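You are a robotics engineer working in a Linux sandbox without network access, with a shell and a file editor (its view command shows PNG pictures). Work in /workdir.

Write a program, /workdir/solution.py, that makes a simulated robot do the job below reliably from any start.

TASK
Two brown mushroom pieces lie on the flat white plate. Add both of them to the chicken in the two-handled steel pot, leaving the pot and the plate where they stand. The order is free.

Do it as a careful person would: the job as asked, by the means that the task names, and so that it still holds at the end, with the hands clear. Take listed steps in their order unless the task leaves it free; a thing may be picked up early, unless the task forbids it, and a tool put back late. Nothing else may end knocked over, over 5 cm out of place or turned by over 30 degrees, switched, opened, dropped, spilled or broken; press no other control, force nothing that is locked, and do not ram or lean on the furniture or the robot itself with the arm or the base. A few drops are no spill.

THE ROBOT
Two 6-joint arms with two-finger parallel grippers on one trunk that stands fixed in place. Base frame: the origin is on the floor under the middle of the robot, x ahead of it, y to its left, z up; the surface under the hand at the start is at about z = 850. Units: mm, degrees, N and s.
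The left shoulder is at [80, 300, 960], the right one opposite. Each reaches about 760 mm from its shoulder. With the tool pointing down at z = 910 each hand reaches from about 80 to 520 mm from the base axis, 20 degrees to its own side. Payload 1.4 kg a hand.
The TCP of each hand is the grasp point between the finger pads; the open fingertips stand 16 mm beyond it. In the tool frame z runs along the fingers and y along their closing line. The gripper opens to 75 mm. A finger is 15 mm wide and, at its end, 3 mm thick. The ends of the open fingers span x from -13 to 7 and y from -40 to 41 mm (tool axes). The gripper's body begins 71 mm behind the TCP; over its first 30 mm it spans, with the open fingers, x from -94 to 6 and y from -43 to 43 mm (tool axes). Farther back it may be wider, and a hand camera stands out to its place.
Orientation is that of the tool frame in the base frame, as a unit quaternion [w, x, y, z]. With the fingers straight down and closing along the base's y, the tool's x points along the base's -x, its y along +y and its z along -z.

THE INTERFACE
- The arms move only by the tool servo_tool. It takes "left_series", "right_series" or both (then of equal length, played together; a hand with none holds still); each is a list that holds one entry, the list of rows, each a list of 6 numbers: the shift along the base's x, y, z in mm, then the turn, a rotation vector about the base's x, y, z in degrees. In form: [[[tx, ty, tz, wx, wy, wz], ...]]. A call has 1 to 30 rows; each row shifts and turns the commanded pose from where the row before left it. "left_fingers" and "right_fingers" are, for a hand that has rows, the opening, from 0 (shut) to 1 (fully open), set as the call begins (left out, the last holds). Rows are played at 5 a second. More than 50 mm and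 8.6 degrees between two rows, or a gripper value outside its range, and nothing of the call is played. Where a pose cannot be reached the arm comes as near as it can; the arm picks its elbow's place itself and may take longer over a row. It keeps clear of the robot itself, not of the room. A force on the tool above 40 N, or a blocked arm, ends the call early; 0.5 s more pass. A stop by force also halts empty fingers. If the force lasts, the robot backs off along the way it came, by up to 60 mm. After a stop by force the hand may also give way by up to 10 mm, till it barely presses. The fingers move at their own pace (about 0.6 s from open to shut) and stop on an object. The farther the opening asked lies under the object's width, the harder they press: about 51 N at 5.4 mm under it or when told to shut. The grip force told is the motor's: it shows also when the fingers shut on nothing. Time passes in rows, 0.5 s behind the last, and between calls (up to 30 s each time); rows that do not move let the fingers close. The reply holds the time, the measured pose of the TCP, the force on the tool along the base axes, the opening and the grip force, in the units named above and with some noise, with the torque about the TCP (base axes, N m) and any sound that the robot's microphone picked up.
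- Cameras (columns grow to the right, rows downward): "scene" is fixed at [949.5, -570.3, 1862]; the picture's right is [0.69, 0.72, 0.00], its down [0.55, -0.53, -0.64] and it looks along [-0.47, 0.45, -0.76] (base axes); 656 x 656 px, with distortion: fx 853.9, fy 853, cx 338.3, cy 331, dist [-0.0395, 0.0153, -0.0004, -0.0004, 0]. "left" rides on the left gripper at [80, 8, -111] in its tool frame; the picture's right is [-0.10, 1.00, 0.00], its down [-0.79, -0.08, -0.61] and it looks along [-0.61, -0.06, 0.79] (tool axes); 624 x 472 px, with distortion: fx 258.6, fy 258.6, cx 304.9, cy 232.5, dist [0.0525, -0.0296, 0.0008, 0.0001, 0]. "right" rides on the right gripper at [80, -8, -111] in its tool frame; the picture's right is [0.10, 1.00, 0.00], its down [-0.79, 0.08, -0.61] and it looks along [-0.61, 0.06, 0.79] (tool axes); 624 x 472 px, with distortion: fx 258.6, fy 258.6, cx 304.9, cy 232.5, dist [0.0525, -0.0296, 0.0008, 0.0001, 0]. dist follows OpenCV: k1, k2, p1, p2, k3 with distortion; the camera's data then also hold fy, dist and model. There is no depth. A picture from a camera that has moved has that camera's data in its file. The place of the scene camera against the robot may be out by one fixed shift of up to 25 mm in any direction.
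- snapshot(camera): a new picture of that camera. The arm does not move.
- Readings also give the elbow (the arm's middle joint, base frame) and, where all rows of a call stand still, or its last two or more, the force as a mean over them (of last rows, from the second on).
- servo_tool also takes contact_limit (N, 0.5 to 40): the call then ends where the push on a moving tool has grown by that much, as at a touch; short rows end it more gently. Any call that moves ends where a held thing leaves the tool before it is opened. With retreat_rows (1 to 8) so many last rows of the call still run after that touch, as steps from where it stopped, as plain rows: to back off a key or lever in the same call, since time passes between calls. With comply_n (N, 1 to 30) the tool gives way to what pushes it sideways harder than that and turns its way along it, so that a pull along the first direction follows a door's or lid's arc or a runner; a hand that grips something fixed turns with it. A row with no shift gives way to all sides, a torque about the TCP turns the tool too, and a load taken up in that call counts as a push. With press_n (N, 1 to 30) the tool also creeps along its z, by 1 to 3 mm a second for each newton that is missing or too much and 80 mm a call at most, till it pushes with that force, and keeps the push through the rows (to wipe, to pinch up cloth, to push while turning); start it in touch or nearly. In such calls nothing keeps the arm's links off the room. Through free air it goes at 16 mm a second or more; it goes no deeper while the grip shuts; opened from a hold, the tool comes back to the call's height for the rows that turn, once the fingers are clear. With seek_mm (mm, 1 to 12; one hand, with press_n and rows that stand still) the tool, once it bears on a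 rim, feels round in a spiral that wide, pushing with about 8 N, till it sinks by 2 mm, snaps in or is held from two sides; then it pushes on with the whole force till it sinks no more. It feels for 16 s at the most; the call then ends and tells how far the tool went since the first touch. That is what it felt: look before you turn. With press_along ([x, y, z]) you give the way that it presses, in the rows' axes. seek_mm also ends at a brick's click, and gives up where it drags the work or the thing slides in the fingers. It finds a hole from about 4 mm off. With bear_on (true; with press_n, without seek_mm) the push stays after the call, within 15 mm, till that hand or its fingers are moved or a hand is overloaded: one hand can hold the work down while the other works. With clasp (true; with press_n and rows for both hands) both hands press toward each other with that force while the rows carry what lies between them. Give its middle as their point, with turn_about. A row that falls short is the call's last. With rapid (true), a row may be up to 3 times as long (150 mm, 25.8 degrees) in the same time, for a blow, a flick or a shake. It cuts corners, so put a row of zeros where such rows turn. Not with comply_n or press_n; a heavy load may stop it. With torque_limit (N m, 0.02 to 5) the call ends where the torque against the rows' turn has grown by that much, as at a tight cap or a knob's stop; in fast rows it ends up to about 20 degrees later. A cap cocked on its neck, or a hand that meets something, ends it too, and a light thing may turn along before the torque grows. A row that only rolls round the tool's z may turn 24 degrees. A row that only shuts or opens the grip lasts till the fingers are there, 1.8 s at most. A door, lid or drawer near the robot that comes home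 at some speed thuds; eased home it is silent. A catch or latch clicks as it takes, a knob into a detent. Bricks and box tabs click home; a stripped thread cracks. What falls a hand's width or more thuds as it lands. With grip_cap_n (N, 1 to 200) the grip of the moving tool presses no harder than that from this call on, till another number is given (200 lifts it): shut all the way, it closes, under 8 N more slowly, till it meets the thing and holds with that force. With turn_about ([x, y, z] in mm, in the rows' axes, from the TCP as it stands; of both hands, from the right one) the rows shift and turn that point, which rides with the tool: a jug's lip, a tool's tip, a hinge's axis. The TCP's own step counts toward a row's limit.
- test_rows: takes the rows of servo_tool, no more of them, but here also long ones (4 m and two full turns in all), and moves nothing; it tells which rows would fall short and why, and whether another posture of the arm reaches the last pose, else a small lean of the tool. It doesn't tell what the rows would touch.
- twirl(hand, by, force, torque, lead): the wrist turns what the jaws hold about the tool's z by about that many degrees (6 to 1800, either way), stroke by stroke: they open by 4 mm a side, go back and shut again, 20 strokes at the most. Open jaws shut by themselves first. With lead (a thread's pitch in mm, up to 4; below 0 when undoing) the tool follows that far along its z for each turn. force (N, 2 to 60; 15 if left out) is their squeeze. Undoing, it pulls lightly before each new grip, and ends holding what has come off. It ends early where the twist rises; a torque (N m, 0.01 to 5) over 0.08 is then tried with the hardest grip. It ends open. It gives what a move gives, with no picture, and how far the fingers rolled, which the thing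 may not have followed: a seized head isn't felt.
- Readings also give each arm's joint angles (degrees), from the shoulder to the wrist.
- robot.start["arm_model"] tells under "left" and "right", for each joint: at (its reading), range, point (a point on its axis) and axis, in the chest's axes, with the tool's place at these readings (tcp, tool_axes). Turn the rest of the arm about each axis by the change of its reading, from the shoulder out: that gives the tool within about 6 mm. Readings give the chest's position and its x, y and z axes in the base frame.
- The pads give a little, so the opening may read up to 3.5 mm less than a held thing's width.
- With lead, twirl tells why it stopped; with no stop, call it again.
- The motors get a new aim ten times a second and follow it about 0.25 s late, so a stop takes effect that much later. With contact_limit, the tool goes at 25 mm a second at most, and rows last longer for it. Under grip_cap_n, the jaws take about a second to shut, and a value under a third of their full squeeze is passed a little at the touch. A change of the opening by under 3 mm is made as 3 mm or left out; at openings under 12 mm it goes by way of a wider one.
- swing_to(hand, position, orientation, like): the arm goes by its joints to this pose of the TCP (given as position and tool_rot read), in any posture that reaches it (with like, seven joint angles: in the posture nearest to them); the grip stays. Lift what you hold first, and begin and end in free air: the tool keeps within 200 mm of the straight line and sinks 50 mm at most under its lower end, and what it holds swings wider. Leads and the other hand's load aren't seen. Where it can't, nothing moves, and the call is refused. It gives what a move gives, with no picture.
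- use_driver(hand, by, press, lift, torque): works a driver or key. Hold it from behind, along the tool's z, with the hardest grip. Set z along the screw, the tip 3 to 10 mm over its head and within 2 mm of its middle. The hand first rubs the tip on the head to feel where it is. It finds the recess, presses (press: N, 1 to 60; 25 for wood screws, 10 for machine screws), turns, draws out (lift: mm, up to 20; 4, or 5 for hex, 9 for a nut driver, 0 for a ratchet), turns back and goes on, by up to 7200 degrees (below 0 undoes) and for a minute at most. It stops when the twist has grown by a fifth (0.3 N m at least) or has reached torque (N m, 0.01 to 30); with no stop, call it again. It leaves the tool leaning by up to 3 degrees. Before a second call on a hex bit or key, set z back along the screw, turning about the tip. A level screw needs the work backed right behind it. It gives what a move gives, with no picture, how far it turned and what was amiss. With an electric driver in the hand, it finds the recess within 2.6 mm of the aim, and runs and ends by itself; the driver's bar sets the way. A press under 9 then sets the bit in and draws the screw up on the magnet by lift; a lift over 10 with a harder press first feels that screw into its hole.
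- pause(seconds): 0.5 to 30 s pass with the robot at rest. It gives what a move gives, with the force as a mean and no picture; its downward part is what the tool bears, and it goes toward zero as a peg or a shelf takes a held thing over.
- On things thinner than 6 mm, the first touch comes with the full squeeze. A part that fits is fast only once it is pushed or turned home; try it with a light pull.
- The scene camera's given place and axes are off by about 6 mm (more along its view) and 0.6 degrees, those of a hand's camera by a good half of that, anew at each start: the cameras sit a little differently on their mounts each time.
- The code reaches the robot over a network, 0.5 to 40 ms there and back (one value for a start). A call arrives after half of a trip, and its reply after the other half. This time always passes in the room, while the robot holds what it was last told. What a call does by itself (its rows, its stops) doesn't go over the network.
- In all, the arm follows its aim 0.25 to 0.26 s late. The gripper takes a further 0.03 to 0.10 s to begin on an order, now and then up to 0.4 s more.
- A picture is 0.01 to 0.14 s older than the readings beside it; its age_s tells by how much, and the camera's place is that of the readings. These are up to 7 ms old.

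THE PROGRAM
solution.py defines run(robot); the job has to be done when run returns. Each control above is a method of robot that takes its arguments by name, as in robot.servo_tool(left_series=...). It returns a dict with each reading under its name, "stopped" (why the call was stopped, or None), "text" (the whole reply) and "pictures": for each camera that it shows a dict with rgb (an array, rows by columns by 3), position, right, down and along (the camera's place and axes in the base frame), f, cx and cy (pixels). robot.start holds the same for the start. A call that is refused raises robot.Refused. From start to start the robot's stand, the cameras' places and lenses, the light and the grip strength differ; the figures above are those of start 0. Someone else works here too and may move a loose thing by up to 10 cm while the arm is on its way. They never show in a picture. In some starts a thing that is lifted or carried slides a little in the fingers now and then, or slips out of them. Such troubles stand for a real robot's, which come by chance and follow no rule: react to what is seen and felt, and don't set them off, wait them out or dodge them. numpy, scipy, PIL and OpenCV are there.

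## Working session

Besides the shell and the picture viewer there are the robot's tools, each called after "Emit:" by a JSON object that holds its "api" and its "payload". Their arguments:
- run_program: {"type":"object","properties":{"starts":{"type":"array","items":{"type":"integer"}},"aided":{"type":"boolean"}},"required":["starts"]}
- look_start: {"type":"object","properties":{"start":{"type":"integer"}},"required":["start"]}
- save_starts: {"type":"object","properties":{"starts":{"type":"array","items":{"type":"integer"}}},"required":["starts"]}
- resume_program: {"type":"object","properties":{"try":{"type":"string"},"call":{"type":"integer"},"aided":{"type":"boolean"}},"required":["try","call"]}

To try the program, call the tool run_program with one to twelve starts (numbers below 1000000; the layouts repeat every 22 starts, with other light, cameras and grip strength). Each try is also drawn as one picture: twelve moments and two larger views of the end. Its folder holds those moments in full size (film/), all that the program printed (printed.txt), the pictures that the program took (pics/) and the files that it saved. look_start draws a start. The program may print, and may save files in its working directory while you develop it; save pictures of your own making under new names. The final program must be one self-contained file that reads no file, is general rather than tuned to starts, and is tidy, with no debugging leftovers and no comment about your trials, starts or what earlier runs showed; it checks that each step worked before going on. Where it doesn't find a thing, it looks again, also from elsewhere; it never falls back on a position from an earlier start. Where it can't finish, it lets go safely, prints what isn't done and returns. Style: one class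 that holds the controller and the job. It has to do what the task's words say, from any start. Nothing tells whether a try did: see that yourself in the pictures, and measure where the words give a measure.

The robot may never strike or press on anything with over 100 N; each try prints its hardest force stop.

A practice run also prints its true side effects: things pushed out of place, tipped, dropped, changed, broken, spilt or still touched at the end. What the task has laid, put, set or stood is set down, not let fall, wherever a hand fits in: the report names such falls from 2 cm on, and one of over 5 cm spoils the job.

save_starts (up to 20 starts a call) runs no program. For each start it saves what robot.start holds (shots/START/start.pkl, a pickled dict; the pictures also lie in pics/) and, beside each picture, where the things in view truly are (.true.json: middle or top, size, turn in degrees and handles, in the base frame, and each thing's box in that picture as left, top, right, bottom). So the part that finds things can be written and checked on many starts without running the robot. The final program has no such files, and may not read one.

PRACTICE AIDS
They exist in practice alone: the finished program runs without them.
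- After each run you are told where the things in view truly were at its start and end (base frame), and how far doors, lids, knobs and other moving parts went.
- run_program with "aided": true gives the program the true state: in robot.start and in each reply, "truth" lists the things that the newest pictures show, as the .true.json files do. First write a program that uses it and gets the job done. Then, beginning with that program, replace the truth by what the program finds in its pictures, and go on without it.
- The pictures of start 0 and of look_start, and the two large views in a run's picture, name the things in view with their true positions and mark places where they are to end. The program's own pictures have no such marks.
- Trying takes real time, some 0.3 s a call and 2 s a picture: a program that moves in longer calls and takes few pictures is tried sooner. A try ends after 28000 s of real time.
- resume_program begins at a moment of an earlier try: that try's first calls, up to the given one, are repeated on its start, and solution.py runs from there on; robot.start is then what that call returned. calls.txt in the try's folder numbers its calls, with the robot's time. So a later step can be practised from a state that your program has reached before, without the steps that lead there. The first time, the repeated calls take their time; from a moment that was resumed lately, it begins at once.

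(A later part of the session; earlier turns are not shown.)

```bash
cd /workdir; cat -n dev/job.py | sed -n 420,900p
```

```text
   420	        if self.held and not self.still_held():
   421	            self.held = None
   422	            self.stirred |= level_gap(self.pose()[0], self.pot.centre) < self.pot.radius + 40
   423	            raise RuntimeError("the piece has slipped out of the fingers")
   424	        if stopped:
   425	            raise RuntimeError(f"the arm was stopped: {stopped}")
   426	
   427	    def move(self, tip, turn, pace=30.0):
   428	        """Takes the fingertips along a straight line; where the wrist runs out, the turn yields."""
   429	        start, start_turn = self.read_pose()
   430	        goal, goal_turn = self.as_read(tip, turn)
   431	        swing = rotvec(goal_turn @ start_turn.T)
   432	        count = int(max(np.linalg.norm(goal - start) / pace, np.degrees(np.linalg.norm(swing)) / 5)) + 1
   433	        shares = np.convolve(np.ones(count), [0.3, 0.4, 0.3]).cumsum() / count
   434	        joints = np.radians(self.state["right_joint angles"])[self.JOINTS]
   435	        rows, last, last_turn = [], start, start_turn
   436	        for share in shares:
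   437	            here, axes = start + share * (goal - start), matrix(share * swing) @ start_turn
   438	            joints, miss = self.solve(here, axes, joints)
   439	            if miss > 0.3:
   440	                wanted, (here, axes, _) = here, self.forward(joints)
   441	                if np.linalg.norm(here - wanted) > 20:
   442	                    raise RuntimeError("the arm does not reach that far")
   443	            row = np.r_[here - last - (axes - last_turn) @ self.TIP, np.degrees(rotvec(axes @ last_turn.T))]
   444	            parts = int(max(np.linalg.norm(row[:3]) / 45, np.linalg.norm(row[3:]) / 8)) + 1
   445	            rows += [row / parts] * parts
   446	            last, last_turn = here, axes
   447	        rows.append(np.zeros(6))
   448	        for first in range(0, len(rows), 30):
   449	            self.play(rows[first:first + 30])
   450	
   451	    def lower(self, tip, turn):
   452	        self.move(tip, turn, pace=6.0)
   453	        self.settle(tip)
   454	
   455	    def settle(self, tip):
   456	        """Nudges the lagging joints on till the fingertips are at a point or the hand bears."""
   457	        for allowed in (2.0, 2.5, 3.5, 4.5, 5.5):
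   458	            here, axes = self.pose()
   459	            if level_gap(here, tip) > 6:
   460	                self.move(tip, axes, pace=6.0)
   461	            elif here[2] - tip[2] > allowed and self.state["right_force"][2] < 6.0:
   462	                self.move(np.r_[here[:2], tip[2]], axes, pace=6.0)
   463	            else:
   464	                break
   465	        if np.linalg.norm(self.pose()[0] - tip) > 14:
   466	            raise RuntimeError("the hand does not get to its place")
   467	
   468	    def safe_height(self):
   469	        return max(self.COUNTER + 135, self.pot.centre[2] + 38 if self.pot else 0)
   470	
   471	    def rise(self):
   472	        tip, turn = self.pose()
   473	        if tip[2] < self.safe_height() - 10:
   474	            self.move(np.r_[tip[:2], self.safe_height() + 15], turn, pace=20.0)
   475	
   476	    def travel(self, tip, turn):
   477	        """Goes to a pose, over the height of the pot's rim unless the way is short."""
   478	        here, axes = self.pose()
   479	        if level_gap(tip, here) > 70 or np.linalg.norm(rotvec(turn @ axes.T)) > 0.4:
   480	            self.rise()
   481	            if tip[2] < self.safe_height() - 10:
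   482	                self.move(np.r_[tip[:2], self.safe_height()], turn)
   483	        self.move(tip, turn)
   484	
   485	    # ---- pictures
   486	
   487	    def view(self, picture):
   488	        colour = cv2.GaussianBlur(picture["rgb"].astype(np.float32), (0, 0), 0.7)
   489	        level = colour.sum(2)
   490	        colour /= np.median(colour[(level > np.percentile(level, 60)) & (colour.max(2) < 253)], 0)
   491	        red, green, blue = colour.transpose(2, 0, 1)
   492	        warmth = (red - blue) / (red + blue + 0.1)
   493	        brown = ((warmth > 0.11) & (green - blue > 0.15 * (red - blue))).astype(np.uint8)
   494	        brown = ndimage.binary_fill_holes(cv2.morphologyEx(brown, cv2.MORPH_CLOSE, disc(1)))
   495	        return SimpleNamespace(
   496	            grey=colour.mean(2), warmth=warmth, blobs=ndimage.label(brown)[0],
   497	            lens=np.array([[picture["f"], 0, picture["cx"]], [0, picture["fy"], picture["cy"]], [0, 0, 1.0]]),
   498	            dist=np.array(picture["dist"], float), place=np.array(picture["position"], float),
   499	            axes=Rotation.from_matrix(np.transpose([picture[k] for k in ("right", "down", "along")])).as_matrix())
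   500	
   501	    @staticmethod
   502	    def project(view, points):
   503	        x, y, z = np.moveaxis((points - view.place) @ view.axes, -1, 0)
   504	        x, y = x / np.maximum(z, 1.0), y / np.maximum(z, 1.0)
   505	        r2 = np.minimum(x * x + y * y, 2.6)
   506	        k1, k2, p1, p2, k3 = view.dist
   507	        gain = 1 + r2 * (k1 + r2 * (k2 + r2 * k3)) + 2 * (p1 * y + p2 * x)
   508	        return np.stack([x * gain + p2 * r2, y * gain + p1 * r2], -1) * np.diag(view.lens)[:2] + view.lens[:2, 2]
   509	
   510	    @staticmethod
   511	    def sight_lines(view, pixels):
   512	        """Unit rays through pixels, in the camera's axes."""
   513	        flat = cv2.undistortPoints(np.reshape(pixels, (-1, 1, 2)).astype(float), view.lens, view.dist)[:, 0]
   514	        return unit(np.c_[flat, np.ones(len(flat))])
   515	
   516	    @staticmethod
   517	    def on_level(view, rays, height):
   518	        rays = rays @ view.axes.T
   519	        return view.place + rays * ((height - view.place[2]) / np.minimum(rays[..., 2:], -1e-3))
   520	
   521	    def calibrate_camera(self):
   522	        """Finds the camera's place on the hand from where the two open fingertips show."""
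   523	        view = self.view(self.state["pictures"]["right"])
   524	        tip, turn = self.read_pose()
   525	        self.mount, self.mount_axes = turn.T @ (view.place - tip), turn.T @ view.axes
   526	        self.nominal_mount = self.mount
   527	        span, rays = self.opening() + 3.4, []
   528	        for side in (-0.5, 0.5):
   529	            x, y = self.project(view, tip + side * span * turn[:, 1]).astype(int) - 22
   530	            patch = cv2.resize(view.grey[y:y + 50, x:x + 44], None, fx=4, fy=4, interpolation=cv2.INTER_CUBIC)
   531	            parts = ndimage.label(patch < (np.percentile(patch, 3) + np.median(patch[:40])) / 2)[0]
   532	            rows, columns = np.nonzero(parts == 1 + np.bincount(parts.ravel())[1:].argmax())
   533	            end = np.array([columns[rows < rows.min() + 6].mean() + 0.5, rows.min()]) / 4 - 0.5
   534	            ray = self.mount_axes @ self.sight_lines(view, end + (x, y))[0]
   535	            rays.append(ray / np.linalg.norm(ray[::2]))
   536	        mount = -np.mean(rays, 0) * span / (rays[1][1] - rays[0][1])
   537	        if np.linalg.norm(mount - self.mount) < 16:
   538	            self.mount = mount
   539	
   540	    def look_from_outside(self):
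   541	        view = self.view(self.robot.snapshot(camera="scene")["pictures"]["scene"])
   542	        view.pieces = self.sightings(view)
   543	        return view
   544	
   545	    def look(self):
   546	        """Takes a hand picture and, by its overlap with earlier ones, finds where the hand truly is."""
   547	        picture = self.robot.snapshot(camera="right")["pictures"]["right"]
   548	        view = self.view(picture)
   549	        view.read_turn = view.axes @ self.mount_axes.T
   550	        view.read_tip = view.place - view.read_turn @ self.nominal_mount
   551	        view.error = self.error.copy()
   552	        self.place_view(view)
   553	        view.hand = self.hand_mask(view)
   554	        points, marks = self.sift.detectAndCompute(cv2.cvtColor(picture["rgb"], cv2.COLOR_RGB2GRAY), 1 - view.hand)
   555	        view.rays = self.sight_lines(view, [p.pt for p in points])
   556	        view.marks = np.sqrt(marks / marks.sum(1, keepdims=True))
   557	        apart = [np.linalg.norm(v.place - view.place) for v in self.views]
   558	        unlike = [d + 150 * np.linalg.norm(v.axes[:, 2] - view.axes[:, 2]) for d, v in zip(apart, self.views)]
   559	        for i in [i for i in np.argsort(unlike) if apart[i] > 15][:5]:
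   560	            self.pairs.append((i, len(self.views), *self.match(self.views[i], view)))
   561	        self.views.append(view)
   562	        self.adjust()
   563	        self.error = view.error.copy()
   564	        if self.pot:
   565	            self.fit_rim(self.pot)
   566	        view.pieces = self.sightings(view)
   567	        return view
   568	
   569	    def place_view(self, view):
   570	        view.tip, view.turn = view.read_tip + view.error[:3], matrix(view.error[3:]) @ view.read_turn
   571	        view.place, view.axes = view.tip + view.turn @ self.mount, view.turn @ self.mount_axes
   572	
   573	    def hand_mask(self, view):
   574	        half = self.opening() / 2
   575	        beyond = 22 if self.held else 3
   576	        outline = [(x, side * y, z) for side in (-1, 1) for x, y, z in
   577	                   ((0, half + 3 + beyond / 3, beyond), (0, half + 28, -62), (0, 55, -85), (0, 55, -150))]
   578	        corners = self.project(view, view.tip + np.array(outline) @ view.turn.T)
   579	        mask = np.zeros(view.grey.shape, np.uint8)
   580	        return cv2.fillConvexPoly(mask, cv2.convexHull(corners.astype(np.int32)), 1)
   581	
   582	    @staticmethod
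   583	    def match(a, b):
   584	        """Rays to the features that two pictures share, where they roughly meet."""
   585	        ray_a, ray_b, base = a.rays @ a.axes.T, b.rays @ b.axes.T, b.place - a.place
   586	        meet = (np.abs(unit(np.cross(base, ray_a)) @ ray_b.T) < 0.06) & \
   587	               (ray_a @ ray_b.T > np.cos(0.06 + np.linalg.norm(base) / 130))
   588	        likeness = np.where(meet, a.marks @ b.marks.T, 0)
   589	        second, best = np.partition(likeness, -2, axis=1)[:, -2:].T
   590	        partner = likeness.argmax(1)
   591	        good = (likeness.argmax(0)[partner] == np.arange(len(partner))) & (best > 0.9) & (1 - best < 0.5 * (1 - second))
   592	        return a.rays[good], b.rays[partner[good]]
   593	
   594	    def adjust(self):
   595	        """Fits the pose error of each hand picture so that matched rays meet; the error varies smoothly with posture."""
   596	        count = len(self.views)
   597	        tips, turns = np.array([v.read_tip for v in self.views]), np.array([v.read_turn for v in self.views])
   598	        posture = np.c_[tips / 200, turns.reshape(count, 9) / 1.5]
   599	        near = np.exp(-0.5 * ((posture[:, None] - posture) ** 2).sum(2))
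   600	        spread = np.kron(4.0 ** 2 + 3.0 ** 2 * near + 0.8 ** 2 * np.eye(count), np.diag([1, 1, 1, 0, 0, 0]))
   601	        spread += np.kron(0.04 ** 2 + 0.017 ** 2 * near + 0.003 ** 2 * np.eye(count), np.diag([0, 0, 0, 1, 1, 1]))
   602	        on_hand = np.concatenate([0 * turns, 0.025 * turns], 1).reshape(6 * count, 3)
   603	        prior = np.linalg.inv(spread + on_hand @ on_hand.T)
   604	        for tolerance in np.r_[np.geomspace(0.02, 0.002, 7), 0.002, 0.002]:
   605	            errors = np.concatenate([v.error for v in self.views])
   606	            normal, slope = prior.copy(), prior @ errors
   607	            for i, j, ray_a, ray_b in self.pairs:
   608	                a, b = self.views[i], self.views[j]
   609	                ray_a, ray_b, length = ray_a @ a.axes.T, ray_b @ b.axes.T, np.linalg.norm(b.place - a.place)
   610	                base = (b.place - a.place) / length
   611	                side_a, side_b, plane = np.cross(base, ray_a), np.cross(base, ray_b), np.cross(ray_a, ray_b)
   612	                scale = np.sqrt((side_a ** 2 + side_b ** 2).sum(1) + 1e-3)
   613	                gap = plane @ base
   614	                by_shift = (plane - gap[:, None] * base) / length
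   615	                jacobian = np.c_[-by_shift, np.cross(side_b, ray_a) - np.cross(a.place - a.tip, by_shift),
   616	                                 by_shift, np.cross(ray_b, side_a) + np.cross(b.place - b.tip, by_shift)] / scale[:, None]
   617	                gap = gap / scale
   618	                weighted = jacobian.T / (1 + (gap / tolerance) ** 2) ** 2 / max(tolerance, 0.004) ** 2
   619	                index = np.r_[6 * i:6 * i + 6, 6 * j:6 * j + 6]
   620	                normal[np.ix_(index, index)] += weighted @ jacobian
   621	                slope[index] += weighted @ gap
   622	            for view, error in zip(self.views, (errors - np.linalg.solve(normal, slope)).reshape(count, 6)):
   623	                view.error = error
   624	                self.place_view(view)
   625	
   626	    # ---- the pot
   627	
   628	    def find_rim(self, view):
   629	        """The edge of the largest brown patch of a pot's size, where a bright rim bounds it; its place is rough."""
   630	        sizes = np.bincount(view.blobs.ravel())[1:]
   631	        for label in 1 + np.argsort(-sizes)[:3]:
   632	            patch = view.blobs == label
   633	            edge = max(cv2.findContours(patch.astype(np.uint8), cv2.RETR_EXTERNAL, cv2.CHAIN_APPROX_NONE)[0], key=len)[:, 0]
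   634	            hull = cv2.convexHull(edge)
   635	            outer = np.array([cv2.pointPolygonTest(hull, (int(x), int(y)), True) < 2 for x, y in edge])
   636	            bright = cv2.dilate(view.grey, disc(3))[edge[:, 1], edge[:, 0]] > 0.55
   637	            inside = (edge > 1).all(1) & (edge < np.array(patch.shape[::-1]) - 2).all(1)
   638	            edge = edge[outer & bright & inside][::2]
   639	            if len(edge) < 30 or np.median(view.warmth[patch]) < 0.18:
   640	                continue
   641	            rays = self.sight_lines(view, edge)
   642	            centre, radius = cv2.minEnclosingCircle(self.on_level(view, rays, self.RIM)[:, :2].astype(np.float32))
   643	            rim = SimpleNamespace(view=view, rays=rays, centre=np.r_[centre, self.RIM], radius=radius)
   644	            if 60 < radius < 160 and level_gap(rim.centre, self.pivots[0]) < 800:
   645	                return rim
   646	        return None
   647	
   648	    def fit_rim(self, pot):
   649	        """Gives the pot the level circle that the rays to its rim touch; returns the typical misfit."""
   650	        def misfit(circle):
   651	            points = np.vstack([self.on_level(rim.view, rim.rays, circle[2]) for rim in pot.rims])
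   652	            return np.r_[level_gap(points, circle[:3]) - circle[3], (circle[2] - self.RIM) / 20]
   653	
   654	        fit = least_squares(misfit, np.median([[*rim.centre, rim.radius] for rim in pot.rims], 0), loss="soft_l1")
   655	        pot.centre, pot.radius = fit.x[:3], fit.x[3]
   656	        return np.median(np.abs(fit.fun))
   657	
   658	    def pot_in_place(self, view):
   659	        rim = self.find_rim(view)
   660	        if not rim:
   661	            return False
   662	        spans = level_gap(self.on_level(view, rim.rays, self.pot.centre[2]), self.pot.centre)
   663	        return np.median(np.abs(spans - self.pot.radius)) < 5.0
   664	
   665	    def heap_points(self, pot, view):
   666	        """Points on the food, by sweeping a level plane and comparing the picture with others."""
   667	        centre, radius = pot.centre, pot.radius
   668	        others = sorted(pot.views, key=lambda other: np.linalg.norm(other.place - view.place))[1:3]
   669	        rim = self.project(view, centre + (radius - 3) * np.array([heading(yaw) for yaw in range(0, 360, 10)]))
   670	        mask = cv2.fillPoly(np.zeros_like(view.hand), [rim.astype(np.int32)], 1) > view.hand
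   671	        if not mask.any():
   672	            return np.zeros((0, 3))
   673	        box = ndimage.find_objects(mask.astype(np.uint8))[0]
   674	        y, x = np.mgrid[box]
   675	        rays = self.sight_lines(view, np.stack([x, y], -1)).reshape(*x.shape, 3)
   676	        heights = np.arange(self.COUNTER, centre[2] + 6, 1.5)
   677	
   678	        def contrast(image):
   679	            image = np.sqrt(np.clip(image, 0, 0.8))
   680	            return image - cv2.GaussianBlur(image, (0, 0), 3.0)
   681	
   682	        def window(image):
   683	            return cv2.GaussianBlur(image, (0, 0), 2.2)
   684	
   685	        own, scores = contrast(view.grey[box]), []
   686	        for height in heights:
   687	            points = self.on_level(view, rays, height)
   688	            score = 0
   689	            for other in others:
   690	                seen = contrast(cv2.remap(other.grey, self.project(other, points).astype(np.float32), None, cv2.INTER_LINEAR))
   691	                score += window(own * seen) / np.sqrt((window(own * own) + 2e-5) * (window(seen * seen) + 2e-5))
   692	            scores.append(np.where(level_gap(points, centre) < radius, score / len(others), 0))
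   693	        scores = ndimage.gaussian_filter1d(np.array(scores), 0.7, axis=0)
   694	        height = heights[scores.argmax(0)]
   695	        sure = mask[box] & (scores.max(0) > 0.6) & (np.abs(height - ndimage.median_filter(height, 5)) < 4)
   696	        return self.on_level(view, rays[sure], height[sure][:, None])
   697	
   698	    def map_heap(self, pot):
   699	        """The heights of the food on a grid, all measured from the middle of the rim."""
   700	        half = int(pot.radius / self.CELL) + 1
   701	        cells = self.CELL * np.moveaxis(np.mgrid[-half:half + 1, -half:half + 1], 0, -1)
   702	        maps = np.full((len(pot.views), *cells.shape[:2]), np.nan)
   703	        for heights, view in zip(maps, pot.views):
   704	            points = self.heap_points(pot, view) - pot.centre
   705	            np.fmax.at(heights, tuple(np.round(points[:, :2].T / self.CELL).astype(int) + half), points[:, 2])
   706	        unseen = np.isfinite(maps).sum(0) < 2
   707	        if unseen.mean() > 0.7:
   708	            self.stirred = True
   709	            raise RuntimeError("the food in the pot does not show well")
   710	        nearest = ndimage.distance_transform_edt(unseen, return_distances=False, return_indices=True)
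   711	        heights = np.nanmedian(np.where(unseen, 0, maps), 0)[tuple(nearest)]
   712	        return SimpleNamespace(cells=cells, heights=ndimage.median_filter(heights, 3), unseen=unseen)
   713	
   714	    def growth(self, before, after):
   715	        """By how much the heap has risen between two surveys, over a patch of a piece's size."""
   716	        old, new = self.map_heap(before), self.map_heap(after)
   717	        cells = np.moveaxis(new.cells, -1, 0) / self.CELL + len(old.cells) // 2
   718	        rise = new.heights - ndimage.map_coordinates(old.heights, cells, order=1, mode="nearest")
   719	        inner = np.linalg.norm(new.cells, axis=-1) < after.radius - 30
   720	        return ndimage.median_filter(rise, footprint=disc(4))[inner].max() - np.median(rise[inner])
   721	
   722	    # ---- the pieces
   723	
   724	    def sightings(self, view):
   725	        """Dark brown patches of a piece's size that lie alone on something light."""
   726	        ground = cv2.medianBlur((200 * np.minimum(view.grey, 1.0)).astype(np.uint8), 15)
   727	        ground = cv2.morphologyEx(ground, cv2.MORPH_CLOSE, np.ones((91, 91), np.uint8)) / 200
   728	        dark = (view.grey * (1 - 3 * np.maximum(view.warmth, 0)) < 0.4 * ground).astype(np.uint8)
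   729	        labels, found = ndimage.label(ndimage.binary_fill_holes(cv2.morphologyEx(dark, cv2.MORPH_CLOSE, disc(2))))[0], []
   730	        for label, box in enumerate(ndimage.find_objects(labels), 1):
   731	            if not all(6 < side.start < side.stop < size - 6 for side, size in zip(box, labels.shape)):
   732	                continue
   733	            patch = (labels == label).astype(np.uint8)
   734	            if not 20 < patch.sum() < 12000 or np.percentile(view.warmth[patch > 0], 70) < 0.08:
   735	                continue
   736	            seen, ring = self.sighting(view, patch), cv2.dilate(patch, disc(6)) > cv2.dilate(patch, disc(2))
   737	            if (8 < seen.width < 50 and 11 < seen.length < 85 and level_gap(seen.point, self.pivots[0]) < 800
   738	                    and np.median(view.grey[ring]) > 0.45 and np.median(view.warmth[ring]) < 0.08):
   739	                found.append(seen)
   740	        return found
   741	
   742	    def sighting(self, view, patch):
   743	        rays = self.sight_lines(view, np.argwhere(patch)[:, ::-1])
   744	        ray = unit(np.average(rays, 0, rays[:, 2] ** 3))
   745	        point = self.on_level(view, ray, self.LYING)
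   746	        spread = np.abs(np.linalg.eigvalsh(np.cov(rays.T, aweights=rays[:, 2] ** 3))[1:])
   747	        width, length = 4 * np.sqrt(spread) * np.linalg.norm(point - view.place)
   748	        return SimpleNamespace(view=view, patch=patch, ray=ray, point=point, width=width, length=length)
   749	
   750	    def loose(self, view):
   751	        """The sightings that are not of the pot, and not far from where the plate is known to be."""
   752	        def outside(seen):
   753	            way = np.linspace(self.on_level(view, seen.ray, self.pot.centre[2]), seen.point, 20)
   754	            return level_gap(way, self.pot.centre).min() > self.pot.radius
   755	
   756	        return [seen for seen in view.pieces if outside(seen) and (self.plate is None or level_gap(seen.point, self.plate) < 330)]
   757	
   758	    def follow(self, piece, view):
   759	        """The same piece, measured anew in the latest picture, without a neighbour that overlaps it there."""
   760	        expected = np.zeros_like(view.hand)
   761	        corners = self.project(view, piece.centre + np.vstack([piece.footprint - 6 * UP, piece.footprint + 6 * UP]))
   762	        cv2.fillConvexPoly(expected, cv2.convexHull(corners.astype(np.int32)), 1)
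   763	        seen = max(view.pieces, key=lambda seen: (seen.patch & expected).sum(), default=None)
   764	        if not seen or (seen.patch & expected).sum() < 0.5 * min(expected.sum(), seen.patch.sum()):
   765	            self.untouched_since = len(self.views) - 1
   766	            raise RuntimeError("the piece is no longer where it was")
   767	        if seen.patch.sum() > 1.15 * expected.sum():
   768	            seen = self.sighting(view, seen.patch & cv2.dilate(expected, disc(4)))
   769	            view.pieces = [seen]
   770	        return self.locate(seen)
   771	
   772	    def locate(self, sighting):
   773	        """A piece's middle and shape, from one sighting and those earlier ones that agree with it."""
   774	        def cone(seen, centre):
   775	            ray = seen.view.axes @ seen.ray
   776	            return (np.eye(3) - np.outer(ray, ray)) / (0.5 + 0.005 * np.linalg.norm(centre - seen.view.place)) ** 2
   777	
   778	        weight = np.outer(UP, UP) / 6.0 ** 2 + cone(sighting, sighting.point)
   779	        centre, used = sighting.point, [sighting]
   780	        for view in reversed(self.views[self.untouched_since:-1]):
   781	            options = []
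   782	            for seen in view.pieces:
   783	                own = cone(seen, centre)
   784	                merged = np.linalg.solve(weight + own, weight @ centre + own @ view.place)
   785	                strain = (merged - centre) @ weight @ (merged - centre) + (merged - view.place) @ own @ (merged - view.place)
   786	                options.append((strain, merged, weight + own, seen))
   787	            if options and min(option[0] for option in options) < 7:
   788	                _, centre, weight, seen = min(options, key=lambda option: option[0])
   789	                used.append(seen)
   790	        footprint = self.footprint(used[:4], centre)
   791	        if len(footprint) < 40:
   792	            raise RuntimeError("the pictures of the piece disagree")
   793	        return SimpleNamespace(centre=centre, footprint=footprint, grips=self.rate_grips(footprint))
   794	
   795	    def footprint(self, sightings, centre):
   796	        """Level points, from a piece's middle, over and under which all its outlines leave room for it."""
   797	        cells = np.mgrid[-40:41, -40:41, 0:1].reshape(3, -1).T.astype(float)
   798	        for seen in sightings:
   799	            middle = seen.view.place + seen.view.axes @ seen.ray * np.linalg.norm(centre - seen.view.place)
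   800	            for height in (-2.5, 2.5):
   801	                pixels = self.project(seen.view, middle + cells + height * UP)
   802	                cells = cells[ndimage.map_coordinates(seen.patch.astype(float), pixels.T[::-1], order=1) > 0.3]
   803	        return cells
   804	
   805	
   806	def run(robot):
   807	    MushroomJob(robot).run()
```

```bash
cd /workdir; cat dev/hook.py; cat dev/replay.py; cat dev/build.sh; cat dev/digest.sh; ls; ls runs | tail -40
```

```text
# ---- development logging
import pickle as _pk, time as _tm
np.set_printoptions(precision=1, suppress=True, linewidth=220)
_L = []
def _log(*a): _L.append(' '.join(str(x) for x in a))
def _ang(turn):
    z = turn[:, 2]; return np.array([np.degrees(np.arctan2(-turn[1, 0], -turn[0, 0])), np.degrees(np.arccos(-z[2])), np.degrees(np.arcsin(turn[2, 1]))])
def _wrap(name, after=None, before=None):
    f = getattr(MushroomJob, name)
    def g(self, *a, **k):
        if before: before(self, *a, **k)
        r = f(self, *a, **k)
        if after: after(self, r, *a, **k)
        return r
    setattr(MushroomJob, name, g)
def _mv(s, r, tip, turn, **k):
    p, t = s.pose(); _log(f"  t{s.state['time']:.1f} move", tip, _ang(turn), 'miss', p - tip, np.degrees(rotvec(t @ turn.T)), 'F', np.array(s.state['right_force']), 'w', s.state['right_gripper_width'], s.state['right_finger_force'])
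def _fg(s, r, o): _log(f"  t{s.state['time']:.1f} fingers", round(float(o), 1), '->', s.state['right_gripper_width'], s.state['right_finger_force'], 'tip', s.pose()[0])
_wrap('move', _mv); _wrap('set_fingers', _fg)
_wrap('pinch', lambda s, r, g: _log('PINCH', 'breadth', round(g.breadth, 1), 'risk', round(g.risk, 1), 'w', s.opening(), 'f', s.state['right_finger_force'], 'off', s.pose()[0] - g.tip))
_wrap('look', lambda s, r: _log('  look', len(s.views) - 1, 'err', s.error[:3], np.degrees(s.error[3:]), [p.point[:2] for p in r.pieces]))
_wrap('locate', lambda s, r, sg: _log('  locate', r.centre, len(r.footprint), round(sg.width), round(sg.length)))
_wrap('growth', lambda s, r, b, a: _log('GROWTH', round(r, 1)))
_wrap('map_heap', lambda s, r, v: (_log('POT', v.centre, round(v.radius, 1), 'unseen', r.unseen.mean().round(2)), _H.append((r.heights, r.unseen, v.centre))))
_wrap('plan_grasp', lambda s, r, *a: _log('GRASP', r[0].centre, _ang(r[1]), 'area', len(r[0].footprint), 'risk', round(s.grip(*r).risk, 1), s.grip(*r).tip - r[0].centre))
_wrap('plan_set_down', lambda s, r: _log('SPOT', r[0] + s.pot.centre, r[0], _ang(r[1]), 'overhang', round(s.held.overhang, 1), 'w', s.state['right_gripper_width']))
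_H = []
_wrap('lower', lambda s, r, tip, turn: _log('LOWERED', 'held' if s.held else 'open', s.pose()[0] - tip, np.array(s.state['right_force']), s.opening(), s.state['right_finger_force']))
_DBG = __DBG__
if _DBG:
    _wrap('let_go', before=lambda s: s.robot.snapshot(camera='right'))
    _wrap('pinch', after=lambda s, r, *a, **k: s.robot.snapshot(camera='right'))
def run(robot):
    _L.clear(); _H.clear()
    sv = robot.servo_tool
    job = MushroomJob(robot)
    _pl = job.play
    def play(rows, **o):
        try: _pl(rows, **o)
        except Exception as e:
            _log('STOP', repr(e), '|', job.state.get('stopped')); raise
    job.play = play
    try:
        job.run()
    finally:
        open('log.txt', 'w').write('\n'.join(_L))
        _pk.dump(_H, open('heaps.pkl', 'wb'))
import sys,pickle,json,glob,re,cv2,numpy as np,importlib
sys.path.insert(0,'/workdir/dev'); import job as J
def pic(f):
    d=json.load(open(f[:-4]+'.json')); d['rgb']=cv2.imread(f)[:,:,::-1].copy(); return d
class R:
    class Refused(Exception): pass
    def snapshot(s,camera): return {'pictures':{camera:s.next}}
def load(run,upto=10**6,skip=()):
    n=int(run.split('start')[-1]); r=R(); r.start=pickle.load(open(f'/workdir/shots/{n if n<40 else 0}/start.pkl','rb'))
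    r.start['pictures']['right']=pic(run+'/pics/000_right.png')
    log=open(run+'/log.txt').read().split('\n'); ws=[]; w=75; held=False; extra=[]
    for l in log:
        m=re.search(r' w ([\d.]+) ',l) or re.search(r'-> ([\d.]+)',l)
        if m and l.startswith('  t'): w=float(m.group(1))
        if l.startswith('  look'): ws.append(w)
        elif l.startswith('PINCH') or l.startswith('LOWERED held'): ws.append(None)
    j=J.MushroomJob(r); j.state=dict(j.state); j.names=[]
    for f,w in zip(sorted(glob.glob(run+'/pics/*_right.png'))[1:],ws):
        k=int(f.split('/')[-1].split('_')[0])
        if k>upto: break
        if w is None: continue
        j.state['right_gripper_width']=w; r.next=pic(f); v=j.look(); v.rgb=r.next['rgb']; v.k=k; j.names.append(k)
    return j
#!/bin/bash
# usage: build.sh final|log|pics
cd /workdir
case $1 in
final) cp dev/job.py solution.py;;
log) cat dev/job.py > solution.py; sed 's/__DBG__/False/' dev/hook.py >> solution.py;;
pics) cat dev/job.py > solution.py; sed 's/__DBG__/True/' dev/hook.py >> solution.py;;
esac
python3 -c "import solution" && wc -l solution.py
#!/bin/bash
# usage: digest.sh 020
for d in /workdir/runs/$1_*; do echo "== ${d##*/}"; awk '/^(GRASP|SPOT|LOWERED held|STOP|GROWTH|PINCH)/' $d/log.txt | sed 's/  */ /g; s/\[ /[/g; s/ \]/]/g' | awk '/^GRASP/{g="G"$5$6" r"$11; next} /^PINCH/{printf "%s w%s f%s off%s,%s,%s | ", g,$7,$9,$11,$12,$13; next} /^SPOT/{printf "S%s,%s,%s oh%s | ",$5,$6,$7,$12; next} /^LOWERED/{printf "L%s,%s,%s Fz%s f%s | ",$3,$4,$5,$8,$10; next} /^GROWTH/{print "gr"$2; next} {print $0}'; done
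dev
pics
runs
shots
solution.py
start0
004_start14
004_start20
004_start7
005_start0
006_start1
006_start2
006_start3
006_start4
006_start5
006_start6
007_start1
008_start3
009_start1
010_start3
011_start1
012_start1
013_start1
014_start3
015_start1
016_start1
017_start1
018_start1
018_start2
018_start3
018_start5
018_start6
019_start1
019_start2
019_start5
019_start6
020_start10
020_start12
020_start13
020_start15
020_start16
020_start17
020_start18
020_start19
020_start8
020_start9
```

```bash
cd /workdir; cat runs/020_start10/printed.txt; cut -c1-200 runs/020_start10/log.txt | head -150; cat runs/020_start10/pics/000_right.json
```

```text
Setback: the pictures of the pot's rim disagree
Setback: the pictures of the pot's rim disagree
Setback: the pictures of the pot's rim disagree
Setback: the piece is no longer where it was
Setback: the piece is no longer where it was
Setback: the piece is no longer where it was
Setback: the piece is no longer where it was
Setback: the piece has slipped out of the fingers
Setback: the hand does not get to its place
Both mushroom pieces are in the pot.
  t5.2 move [ 392.  -302.5 1000. ] [ 0.   0.5 -0.3] miss [-1.2  0.3 -6.5] [-0.1 -2.6  0.1] F [-0.4 -0.3 -1.9] w 75.0 0.1
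  t6.7 fingers 4.0 -> 4.0 0.1 tip [ 392.5 -302.4  995.9]
  t9.2 move [ 485.2 -219.  1010. ] [10.8 27.  -0. ] miss [-1.1 -1.   2.2] [ 0.1 -0.1 -0.3] F [ 3.5 -0.2  2.5] w 4.0 0.1
  look 0 err [0. 0. 0.] [0. 0. 0.] [array([466.7,  37.2])]
  t11.8 move [ 545.3 -186.5 1045. ] [ 40.8  27.  -11.1] miss [3.7 1.2 5.2] [ 1.2 -3.3  0. ] F [-2.6 -0.7 -1.9] w 4.0 0.1
  look 1 err [-0.1  0.6  0.3] [ 1.1  0.3 -3.1] [array([ 572.7, -170.3]), array([499.8,  47.5]), array([502.2, 109.1])]
  t14.4 move [ 578.  -194.2 1045. ] [ 66.9  29.  -21.8] miss [-3.9 -0.4 -7.8] [-0.4 -0.1  0.3] F [2.7 0.7 0.5] w 4.0 0.0
  look 2 err [-0.2  0.7  0.2] [ 1.9 -0.  -2.8] [array([496.3,  53.4]), array([499.1, 118.4])]
  t16.8 move [ 587.7 -192.  1045. ] [ 90.   29.  -27.9] miss [ 0.3 -0.5 -3.7] [-0.1  0.3 -0.2] F [8.4 1.7 3.2] w 4.0 0.0
  look 3 err [ 0.   0.7 -0.1] [ 2.3  0.5 -3.9] [array([496.7,  60.4]), array([500.3, 126.4])]
  t21.2 move [ 552.8 -174.4 1045. ] [13.2 29.   0. ] miss [-1.   0.7 -1.2] [-0.8 -2.4  0.2] F [ 0.8  1.1 -1.9] w 4.0 0.0
  look 4 err [0.7 1.8 2. ] [ 1.8  2.2 -3. ] []
  t24.4 move [ 571.1 -165.  1045. ] [-30.6  29.   18.2] miss [-1.9 -0.3  8.7] [ 0.3 -2.7 -0.4] F [ 0.2  0.9 -0.6] w 4.0 0.1
  look 5 err [-0.2  2.6  0.6] [ 2.9  2.1 -3.8] []
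  t27.3 move [ 538.5 -157.3 1045. ] [ 1.8 29.   4.8] miss [ 2.5  0.5 -8.8] [ 0.4  1.2 -0.8] F [6.5 1.1 2. ] w 4.0 0.1
  look 6 err [2.3 2.  1.7] [ 3.7  2.  -5. ] []
  t28.4 fingers 4.0 -> 4.0 0.0 tip [ 543.4 -157.4 1037.3]
  t30.3 move [ 485.2 -219.7 1010. ] [10.7 27.   0. ] miss [-1.2 -0.2  2.3] [-0.3  0.1  0.3] F [5.9 1.2 2.7] w 4.0 0.0
  look 7 err [ 3.2 -0.4  2.7] [ 3.7  1.5 -5.5] [array([506.1,  74.2]), array([512. , 143.9])]
  t33.1 move [ 556.2 -193.7 1045. ] [ 39.7  27.  -11.1] miss [ 3.  -0.9  9.9] [ 0.9 -3.2  0.1] F [-5.8 -2.  -3.3] w 4.0 0.1
  look 8 err [-1.9 -1.5 -0.5] [ 3.8  2.5 -5. ] [array([ 561.4, -166.2]), array([502.6,  72.7]), array([508.2, 141.9])]
  t35.6 move [ 588.7 -202.1 1045. ] [ 65.8  29.  -21.8] miss [-3.1 -0.1 -9.7] [-0.6 -0.1 -0. ] F [3.8 0.5 0.9] w 4.0 0.0
  look 9 err [-2.  -1.7 -1.6] [ 3.6  2.1 -5.1] [array([498.5,  72.7]), array([504.1, 141.7])]
  t38.1 move [ 598.5 -200.  1045. ] [ 88.9  29.  -27.9] miss [ 0.2 -0.9  1.6] [-0.  -0.3 -0. ] F [7.3 1.5 1.7] w 4.0 0.0
  look 10 err [-1.6 -3.1 -1.5] [ 4.   1.9 -4.9] [array([493.3,  69.9]), array([498.1, 136.8])]
  t42.8 move [ 563.9 -181.9 1045. ] [12.1 29.   0. ] miss [-1.5  2.1  2.9] [-0.  -4.   0.6] F [-1.2 -0.7  0. ] w 4.0 0.1
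  look 11 err [-1.7  1.9 -0.4] [ 3.4  2.2 -5.1] []
  t46.1 move [ 582.4 -172.8 1045. ] [-31.7  29.   18.2] miss [-0.8 -0.5  2.3] [ 0.9 -4.7 -0.9] F [-4.6 -0.3 -1.2] w 4.0 0.1
  look 12 err [-0.7  4.  -0.1] [ 3.4  2.3 -5.1] []
  t49.1 move [ 549.9 -164.4 1045. ] [ 0.7 29.   4.8] miss [  0.3  -0.9 -10.7] [ 0.3  0.3 -0.7] F [7.9 2.4 3.2] w 4.0 0.0
  look 13 err [1.  1.7 0.9] [ 2.8  2.  -5.9] []
  t50.2 fingers 4.0 -> 4.0 0.1 tip [ 551.8 -167.9 1034.8]
  t52.1 move [ 485.3 -219.7 1010. ] [10.7 27.   0. ] miss [-0.2  0.9  2.2] [-0.2 -0.   0. ] F [4.6 1.8 1.8] w 4.0 0.1
  look 14 err [3.4 0.2 2.7] [ 2.8  1.4 -6.2] [array([506.9,  65.9]), array([512.7, 131.8])]
  t54.8 move [ 554.7 -196.6 1045. ] [ 39.4  27.  -11.1] miss [-0.5 -1.4  8.1] [ 0.8 -2.   0.3] F [-0.3  1.1  1.5] w 4.0 0.0
  look 15 err [-2.1 -0.1 -0.4] [ 3.1  2.1 -5.8] [array([ 561.8, -166.7]), array([504.8,  67.6]), array([511. , 134.5])]
  t57.3 move [ 587.2 -205.1 1045. ] [ 65.5  29.  -21.8] miss [-1.4  0.3  0.9] [-0.  -1.3  0.2] F [ 0.2 -1.4  0.8] w 4.0 0.1
  look 16 err [-4.3 -1.7 -3.3] [ 3.1  2.  -5.5] [array([501. ,  66.8]), array([507. , 133.7])]
  t59.8 move [ 597.  -203.1 1045. ] [ 88.6  29.  -27.9] miss [  2.2  -0.7 -13.5] [-0.4  1.3 -0.2] F [-1.8 -0.4 -1.9] w 4.0 0.0
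  look 17 err [-2.3 -2.8 -2.3] [ 2.8  1.5 -5.8] [array([501.4,  62.6])]
  t64.4 move [ 562.5 -184.8 1045. ] [11.8 29.   0. ] miss [-2.9  0.6  2.9] [-2.  -4.   2.3] F [-0.6 -0.4 -0.1] w 4.0 0.0
  look 18 err [-2.  -0.3 -1. ] [ 2.4  1.7 -5.4] []
  t67.7 move [ 581.  -175.8 1045. ] [-32.   29.   18.2] miss [-3.7 -2.9  7.2] [-0.8 -5.5  1. ] F [-1.9 -0.1  0.6] w 4.0 0.1
  look 19 err [-1.2  2.1  0. ] [ 2.8  2.  -5.1] []
  t70.8 move [ 548.6 -167.2 1045. ] [ 0.4 29.   4.8] miss [  2.1   0.6 -12.2] [ 0.1  0.5 -0.7] F [6.9 1.7 1.4] w 4.0 0.1
  look 20 err [-0.7  2.3 -0.3] [ 2.   1.7 -5.8] []
  t72.0 fingers 4.0 -> 4.0 0.0 tip [ 551.1 -166.6 1032.2]
  t73.9 move [ 485.2 -219.5 1010. ] [10.7 27.   0. ] miss [-0.6  0.5  2. ] [-0.2  0.1  0.1] F [5.  2.3 2.6] w 4.0 0.1
  look 21 err [3.5 0.1 2.4] [ 2.2  0.9 -6.2] [array([506.1,  59.6]), array([511.4, 123.7])]
  t76.6 move [ 556.7 -196.1 1045. ] [ 39.4  27.  -11.1] miss [-0.8  0.   6.7] [ 1.2 -2.5  0.3] F [-2.8 -0.9 -2. ] w 4.0 0.0
  look 22 err [-3.   1.  -0.8] [ 2.5  1.7 -5.7] [array([ 563.2, -169.1]), array([505.4,  60.9]), array([511.3, 126. ])]
  t79.2 move [ 589.2 -204.7 1045. ] [ 65.5  29.  -21.8] miss [-1.   0.2 -0.6] [-0.2 -2.1 -0. ] F [-1.1 -0.9  0.1] w 4.0 0.1
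  look 23 err [-4.6 -1.7 -3. ] [ 2.6  1.4 -5.6] [array([502.3,  60.3]), array([508.4, 125.9])]
  t81.8 move [ 598.9 -202.6 1045. ] [ 88.6  29.  -27.9] miss [ 0.3 -2.1  4.9] [ 0.  -1.2  0.2] F [-2.7 -0.7 -0.8] w 4.0 0.2
  look 24 err [-3.8 -3.9 -3.1] [ 2.4  1.4 -5.6] [array([501.2,  58.6]), array([506.5, 123.5])]
  t86.7 move [ 564.5 -184.3 1045. ] [11.8 29.   0. ] miss [-0.1  2.6 -9.8] [ 0.7 -3.9  0.7] F [2.9 0.5 2.7] w 4.0 0.1
  look 25 err [0.5 2.2 0.6] [ 2.   2.2 -5.5] []
  t90.1 move [ 583.  -175.3 1045. ] [-32.   29.   18.2] miss [-0.2 -0.7 -0.6] [ 0.4 -3.8 -0.8] F [ 0.5  0.5 -0.2] w 4.0 0.0
  look 26 err [-0.7  5.  -0.5] [ 2.3  2.4 -5.3] []
  t93.2 move [ 550.6 -166.8 1045. ] [ 0.4 29.   4.8] miss [-0.8 -1.2  2.5] [ 0.7 -0.6 -0.6] F [-0.5 -0.9  0.5] w 4.0 0.1
  look 27 err [-1.9  1.6 -0.6] [ 2.   2.6 -5.8] []
  t94.8 fingers 75.0 -> 74.7 0.1 tip [ 549.  -171.2 1049.2]
  t97.8 move [ 437.3   57.9 1029.6] [43.5 27.   0. ] miss [-1.8 -1.2  0.9] [ 2.2 -3.1 -0.1] F [-2.7 -3.4 -1. ] w 74.7 0.0
  look 28 err [ 1.1 -0.5  1. ] [ 0.7  2.4 -5.8] [array([489.6,  63. ]), array([494.6, 127.9])]
  locate [502.7  63.6 856.3] 501 26 37
  locate [509.1 132.  854. ] 300 16 32
GRASP [509.1 132.  854. ] [75. 42.  0.] area 300 risk 0.5 [-1.1 -8.5 -4. ]
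  t99.8 fingers 38.6 -> 38.8 0.1 tip [ 438.2   56.2 1033.1]
  t102.4 move [ 483.8   33.  1004.6] [75. 42.  0.] miss [ 0.4 -0.8  0.1] [-0.4 -0.6 -0.2] F [-11.2  -6.2  -5. ] w 38.8 0.0
  t103.9 move [483.8  33.  954.1] [75. 42.  0.] miss [  0.6  -0.3 -11.7] [-0.7  1.   0.1] F [6.2 3.4 1.9] w 38.8 0.0
  look 29 err [ 2.3 -1.2  0.6] [-0.5  3.4 -6.6] [array([479.2,  63.6]), array([486.6, 131. ])]
  t106.3 move [ 485.6   32.  1018.8] [73.  39.7  1.6] miss [ 2.7 -2.4 11.2] [ 0.6 -1.8  0.1] F [-3.9 -2.9 -2.3] w 38.8 0.1
  t107.2 fingers 75.0 -> 74.7 0.0 tip [ 488.3   29.4 1029. ]
  t109.8 move [ 425.9   69.6 1028.8] [45.3 27.   0. ] miss [-1.3  3.  -5.9] [ 1.4 -0.   0.3] F [ 0.2 -0.3 -0.3] w 74.7 0.1
  look 30 err [ 2.3 -0.4  1.8] [-0.3  2.3 -6.3] [array([489.8,  60.1]), array([494.9, 124.3])]
  locate [489.8  60.1 863. ] 702 27 37
  locate [486.7 118.5 869.8] 296 16 33
GRASP [486.7 118.5 869.8] [80. 34. -0.] area 296 risk 0.1 [-0.1 -2.5 -4. ]
  t111.7 fingers 33.4 -> 33.8 0.1 tip [ 422.2   74.  1019.8]
  t114.3 move [ 473.    38.9 1003.9] [80. 34. -0.] miss [-0.2 -0.2 11.1] [ 1.6 -2.1 -0.8] F [-2.3  0.  -0.4] w 33.8 0.2
  t115.8 move [473.   38.9 981.9] [80. 34. -0.] miss [-0.2  1.1 -3. ] [-0.2  0.8  0.3] F [1.5 2.9 1.3] w 33.8 0.1
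  look 31 err [ 3.7 -2.   0.8] [-0.8  3.5 -5. ] [array([489.3,  56.9]), array([494.3, 123.1])]
  t117.8 move [ 474.2   38.4 1017.1] [80.4 33.1  1.8] miss [ 0.7 -1.7 -4.8] [ 1.9 -3.1 -0.9] F [-0.5  0.1 -0.6] w 33.8 0.0
  t119.3 fingers 75.0 -> 75.0 0.1 tip [ 474.6   36.1 1016.1]
  t122.0 move [ 432.5   62.9 1027.1] [44.3 27.   0. ] miss [ 0.3  0.5 -5.1] [ 0.8 -0.4 -0.1] F [3.7 2.1 2.4] w 75.0 0.1
  look 32 err [ 3.2 -1.5  2.2] [-0.1  2.7 -4.5] [array([484.9,  62.1]), array([487.7, 126.7])]
  locate [489.8  64.  855.8] 657 26 37
  locate [493.7 131.5 856. ] 374 16 32
GRASP [493.7 131.5 856. ] [80. 38.  0.] area 374 risk 0.2 [-0.2 -2.5 -4. ]
  t124.2 fingers 34.5 -> 35.0 0.0 tip [ 433.    63.  1029.7]
  t127.0 move [ 478.6   44.2 1001.7] [80. 38.  0.] miss [-0.9  0.2  1.5] [-0.4 -0.3 -0.6] F [-5.4 -3.5 -1.5] w 35.0 0.1
  t128.5 move [478.6  44.2 962.3] [80. 38.  0.] miss [ -0.5   0.  -10. ] [-0.9  1.1  0.1] F [6.3 5.  1.4] w 35.0 0.0
  look 33 err [ 5.1 -1.9  1.6] [-0.9  3.8 -5.1] [array([480.1,  61.4]), array([485.2, 128.2])]
  t131.0 move [ 480.    43.8 1016.1] [78.1 36.   1.9] miss [ 2.2 -1.8 -4.7] [ 1.1 -1.5 -0.5] F [6.4 3.6 0.8] w 35.0 0.0
  t131.9 fingers 75.0 -> 75.0 0.1 tip [ 482.4   42.1 1019.7]
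  t134.7 move [ 426.5   69.  1026.1] [45.2 27.  -0. ] miss [-1.   0.4  5.7] [ 0.8 -0.8  0.7] F [-2.3 -3.9 -2. ] w 75.0 0.0
  look 34 err [ 3.1 -1.1  2.2] [-0.2  2.9 -4.3] [array([486. ,  62.2]), array([488.4, 126.1])]
  locate [481.1  59.4 866.1] 573 26 37
  locate [485.4 123.8 865.8] 326 16 33
GRASP [485.4 123.8 865.8] [80. 34. -0.] area 326 risk 0.2 [-0.1 -2.5 -4. ]
  t136.6 fingers 34.3 -> 34.1 0.1 tip [ 422.2   71.6 1026.4]
  t139.2 move [ 471.7   44.2 1001. ] [80. 34. -0.] miss [-0.1  1.3 -2.3] [ 0.1 -0.2 -0.3] F [ 1.5  1.5 -0.4] w 34.1 0.0
  t140.5 move [471.7  44.2 977.9] [80. 34. -0.] miss [-1.6 -0.1 -2.2] [-0.2  0.7 -0.5] F [7.5 5.5 2.5] w 34.1 0.1
  look 35 err [ 4.1 -2.3  1.8] [-1.1  3.8 -5.2] [array([481. ,  59.9]), array([485.9, 125.3])]
  locate [485.4 122.8 865.7] 318 14 27
GRASP [485.4 122.8 865.7] [80. 34. -0.] area 318 risk 0.2 [-0.1 -2.5 -4. ]
  t142.0 fingers 34.3 -> 34.1 0.0 tip [471.1  42.7 975.3]
  t143.7 move [478.   79.  923.9] [80. 34. -0.] miss [ 2.4 -1.2 15.2] [ 1.2 -1.5  0.6] F [-6.3 -4.3  0.3] w 34.1 0.1
  look 36 err [ 6.9 -2.7  2.4] [-0.7  4.5 -4.2] [array([476.1,  63.9]), array([480. , 132.7])]
  t146.2 move [ 483.2   77.4 1014.5] [81.8 35.8 -0.4] miss [ -1.2   0.4 -15.7] [ 1.4 -1.6 -0.9] F [6.7 5.  1.9] w 34.1 0.0
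  t147.1 fingers 75.0 -> 75.0 0.1 tip [ 482.2   77.2 1002.7]
  t149.9 move [ 422.2   73.2 1024.5] [45.9 27.   0. ] miss [-0.8  0.2  4.2] [ 0.5 -0.2  0.2] F [1.3 2.  1.8] w 75.0 0.0
  look 37 err [ 1.1 -0.6  3.4] [-0.   3.5 -3.1] [array([480. ,  64.8]), array([481.1, 128.8])]
  locate [476.3  62.4 865.7] 587 26 37
  locate [479.1 127.3 866.3] 343 15 33
GRASP [479.1 127.3 866.3] [85. 34. -0.] area 343 risk 0.2 [-0.2 -2.5 -4. ]
  t151.9 fingers 34.0 -> 34.1 0.0 tip [ 416.4   75.2 1023.7]
  t154.7 move [472.1  46.9 999.4] [85. 34. -0.] miss [-1.2  0.5  8.7] [ 1.4 -1.7 -0.7] F [-1.9 -2.2 -0.1] w 34.1 0.1
  t156.0 move [472.1  46.9 978.3] [85. 34. -0.] miss [-1.7  1.6 -8.3] [-0.4  1.   0.1] F [5.  4.2 2.4] w 34.1 0.1
  look 38 err [ 0.2 -0.9  2.6] [-0.4  5.6 -3.2] [array([478.3,  62. ]), array([481.3, 129.9])]
  locate [479.6 129.1 864.8] 343 14 28
GRASP [479.6 129.1 864.8] [85. 34. -0.] area 343 risk 0.2 [-0.2 -2.5 -4. ]
  t157.4 fingers 34.0 -> 34.1 0.0 tip [469.5  48.  969.2]
  t159.0 move [475.7  84.9 923. ] [85. 34. -0.] miss [ 2.6 -1.7  2.7] [ 0.4 -0.2  0.2] F [1.5 1.6 0.6] w 34.1 0.0
  look 39 err [ 6.4 -2.8  2.3] [ 0.2  6.  -3.2] [array([473.7,  65.8]), array([476.4, 137.6])]
  locate [477.3 131.2 866.2] 336 14 28
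  t160.2 fingers 34.0 -> 34.1 0.1 tip [484.5  81.3 925.5]
  t161.8 move [475.6 112.  887.1] [85. 34. -0.] miss [ 0.6 -0.2  6.7] [ 0.2 -0.6 -0.1] F [-4.9 -4.8 -1.4] w 34.1 0.0
  look 40 err [ 7.4 -2.6  2.5] [-0.1  5.7 -3.2] [array([474.5,  64.4]), array([477.8, 137.7])]
  locate [477.5 130.8 866.5] 336 15 28
  t164.7 move [477.3 128.4 862.5] [85. 34. -0.] miss [ 1.2 -1.2 10.9] [ 0.2 -0.6 -0. ] F [-2.5 -4.2  0.9] w 34.1 0.1
  t166.2 move [478.5 127.2 862.5] [85.4 34.2 -0.6] miss [0.  0.6 9.8] [ 0.4 -0.1 -0.2] F [5.  1.8 8.8] w 34.1 0.3
LOWERED open [ 1.2 -0.6  9.8] [5.  1.8 8.8] 34.1 0.3
  t167.4 fingers 32.0 -> 31.3 0.6 tip [477.9 128.3 872.1]
  t170.2 fingers 35.3 -> 35.3 0.1 tip [479.5 128.5 872.4]
  t171.5 fingers 33.2 -> 32.2 0.1 tip [478.7 128.4 872.1]
  t172.2 fingers 30.1 -> 29.4 0.5 tip [478.3 129.3 872.3]
  t175.0 fingers 33.4 -> 33.5 0.3 tip [480.1 129.6 872.4]
  t175.7 fingers 31.4 -> 30.4 1.2 tip [479.1 130.2 872.5]
  t176.9 fingers 28.3 -> 27.6 0.3 tip [478.4 130.5 872.1]
  t179.7 fingers 25.5 -> 24.5 0.6 tip [477.8 130.9 872.1]
  t183.0 fingers 22.4 -> 21.7 0.7 tip [476.9 130.7 871.9]
  t185.8 fingers 19.6 -> 18.6 1.4 tip [476.2 131.  871.9]
  t189.0 fingers 22.6 -> 22.6 0.7 tip [477.8 131.6 872.3]
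  t190.3 fingers 20.5 -> 19.8 0.9 tip [477.4 132.  872.2]
  t191.5 fingers 17.7 -> 17.1 0.7 tip [476.8 132.3 872.1]
  t194.3 fingers 15.0 -> 13.9 1.7 tip [476.2 132.5 871.9]
  t197.6 fingers 17.9 -> 18.3 0.2 tip [478.  133.2 872.5]
  t198.3 fingers 16.2 -> 15.2 0.1 tip [477.1 133.1 872. ]
  t199.6 fingers 13.1 -> 12.7 3.5 tip [477.2 133.3 872.1]
{"position": [317.3, -310.1, 994.9], "right": [-0.0982, 0.9951, -0.0074], "down": [0.783, 0.0818, 0.6166], "along": [0.6142, 0.0548, -0.7873], "f": 258.6, "cx": 304.9, "cy": 232.5, "fy": 258.6, "dist": [0.0525, -0.0296, 0.0008, 0.0001, 0], "model": "radial", "age_s": 0.073}
```

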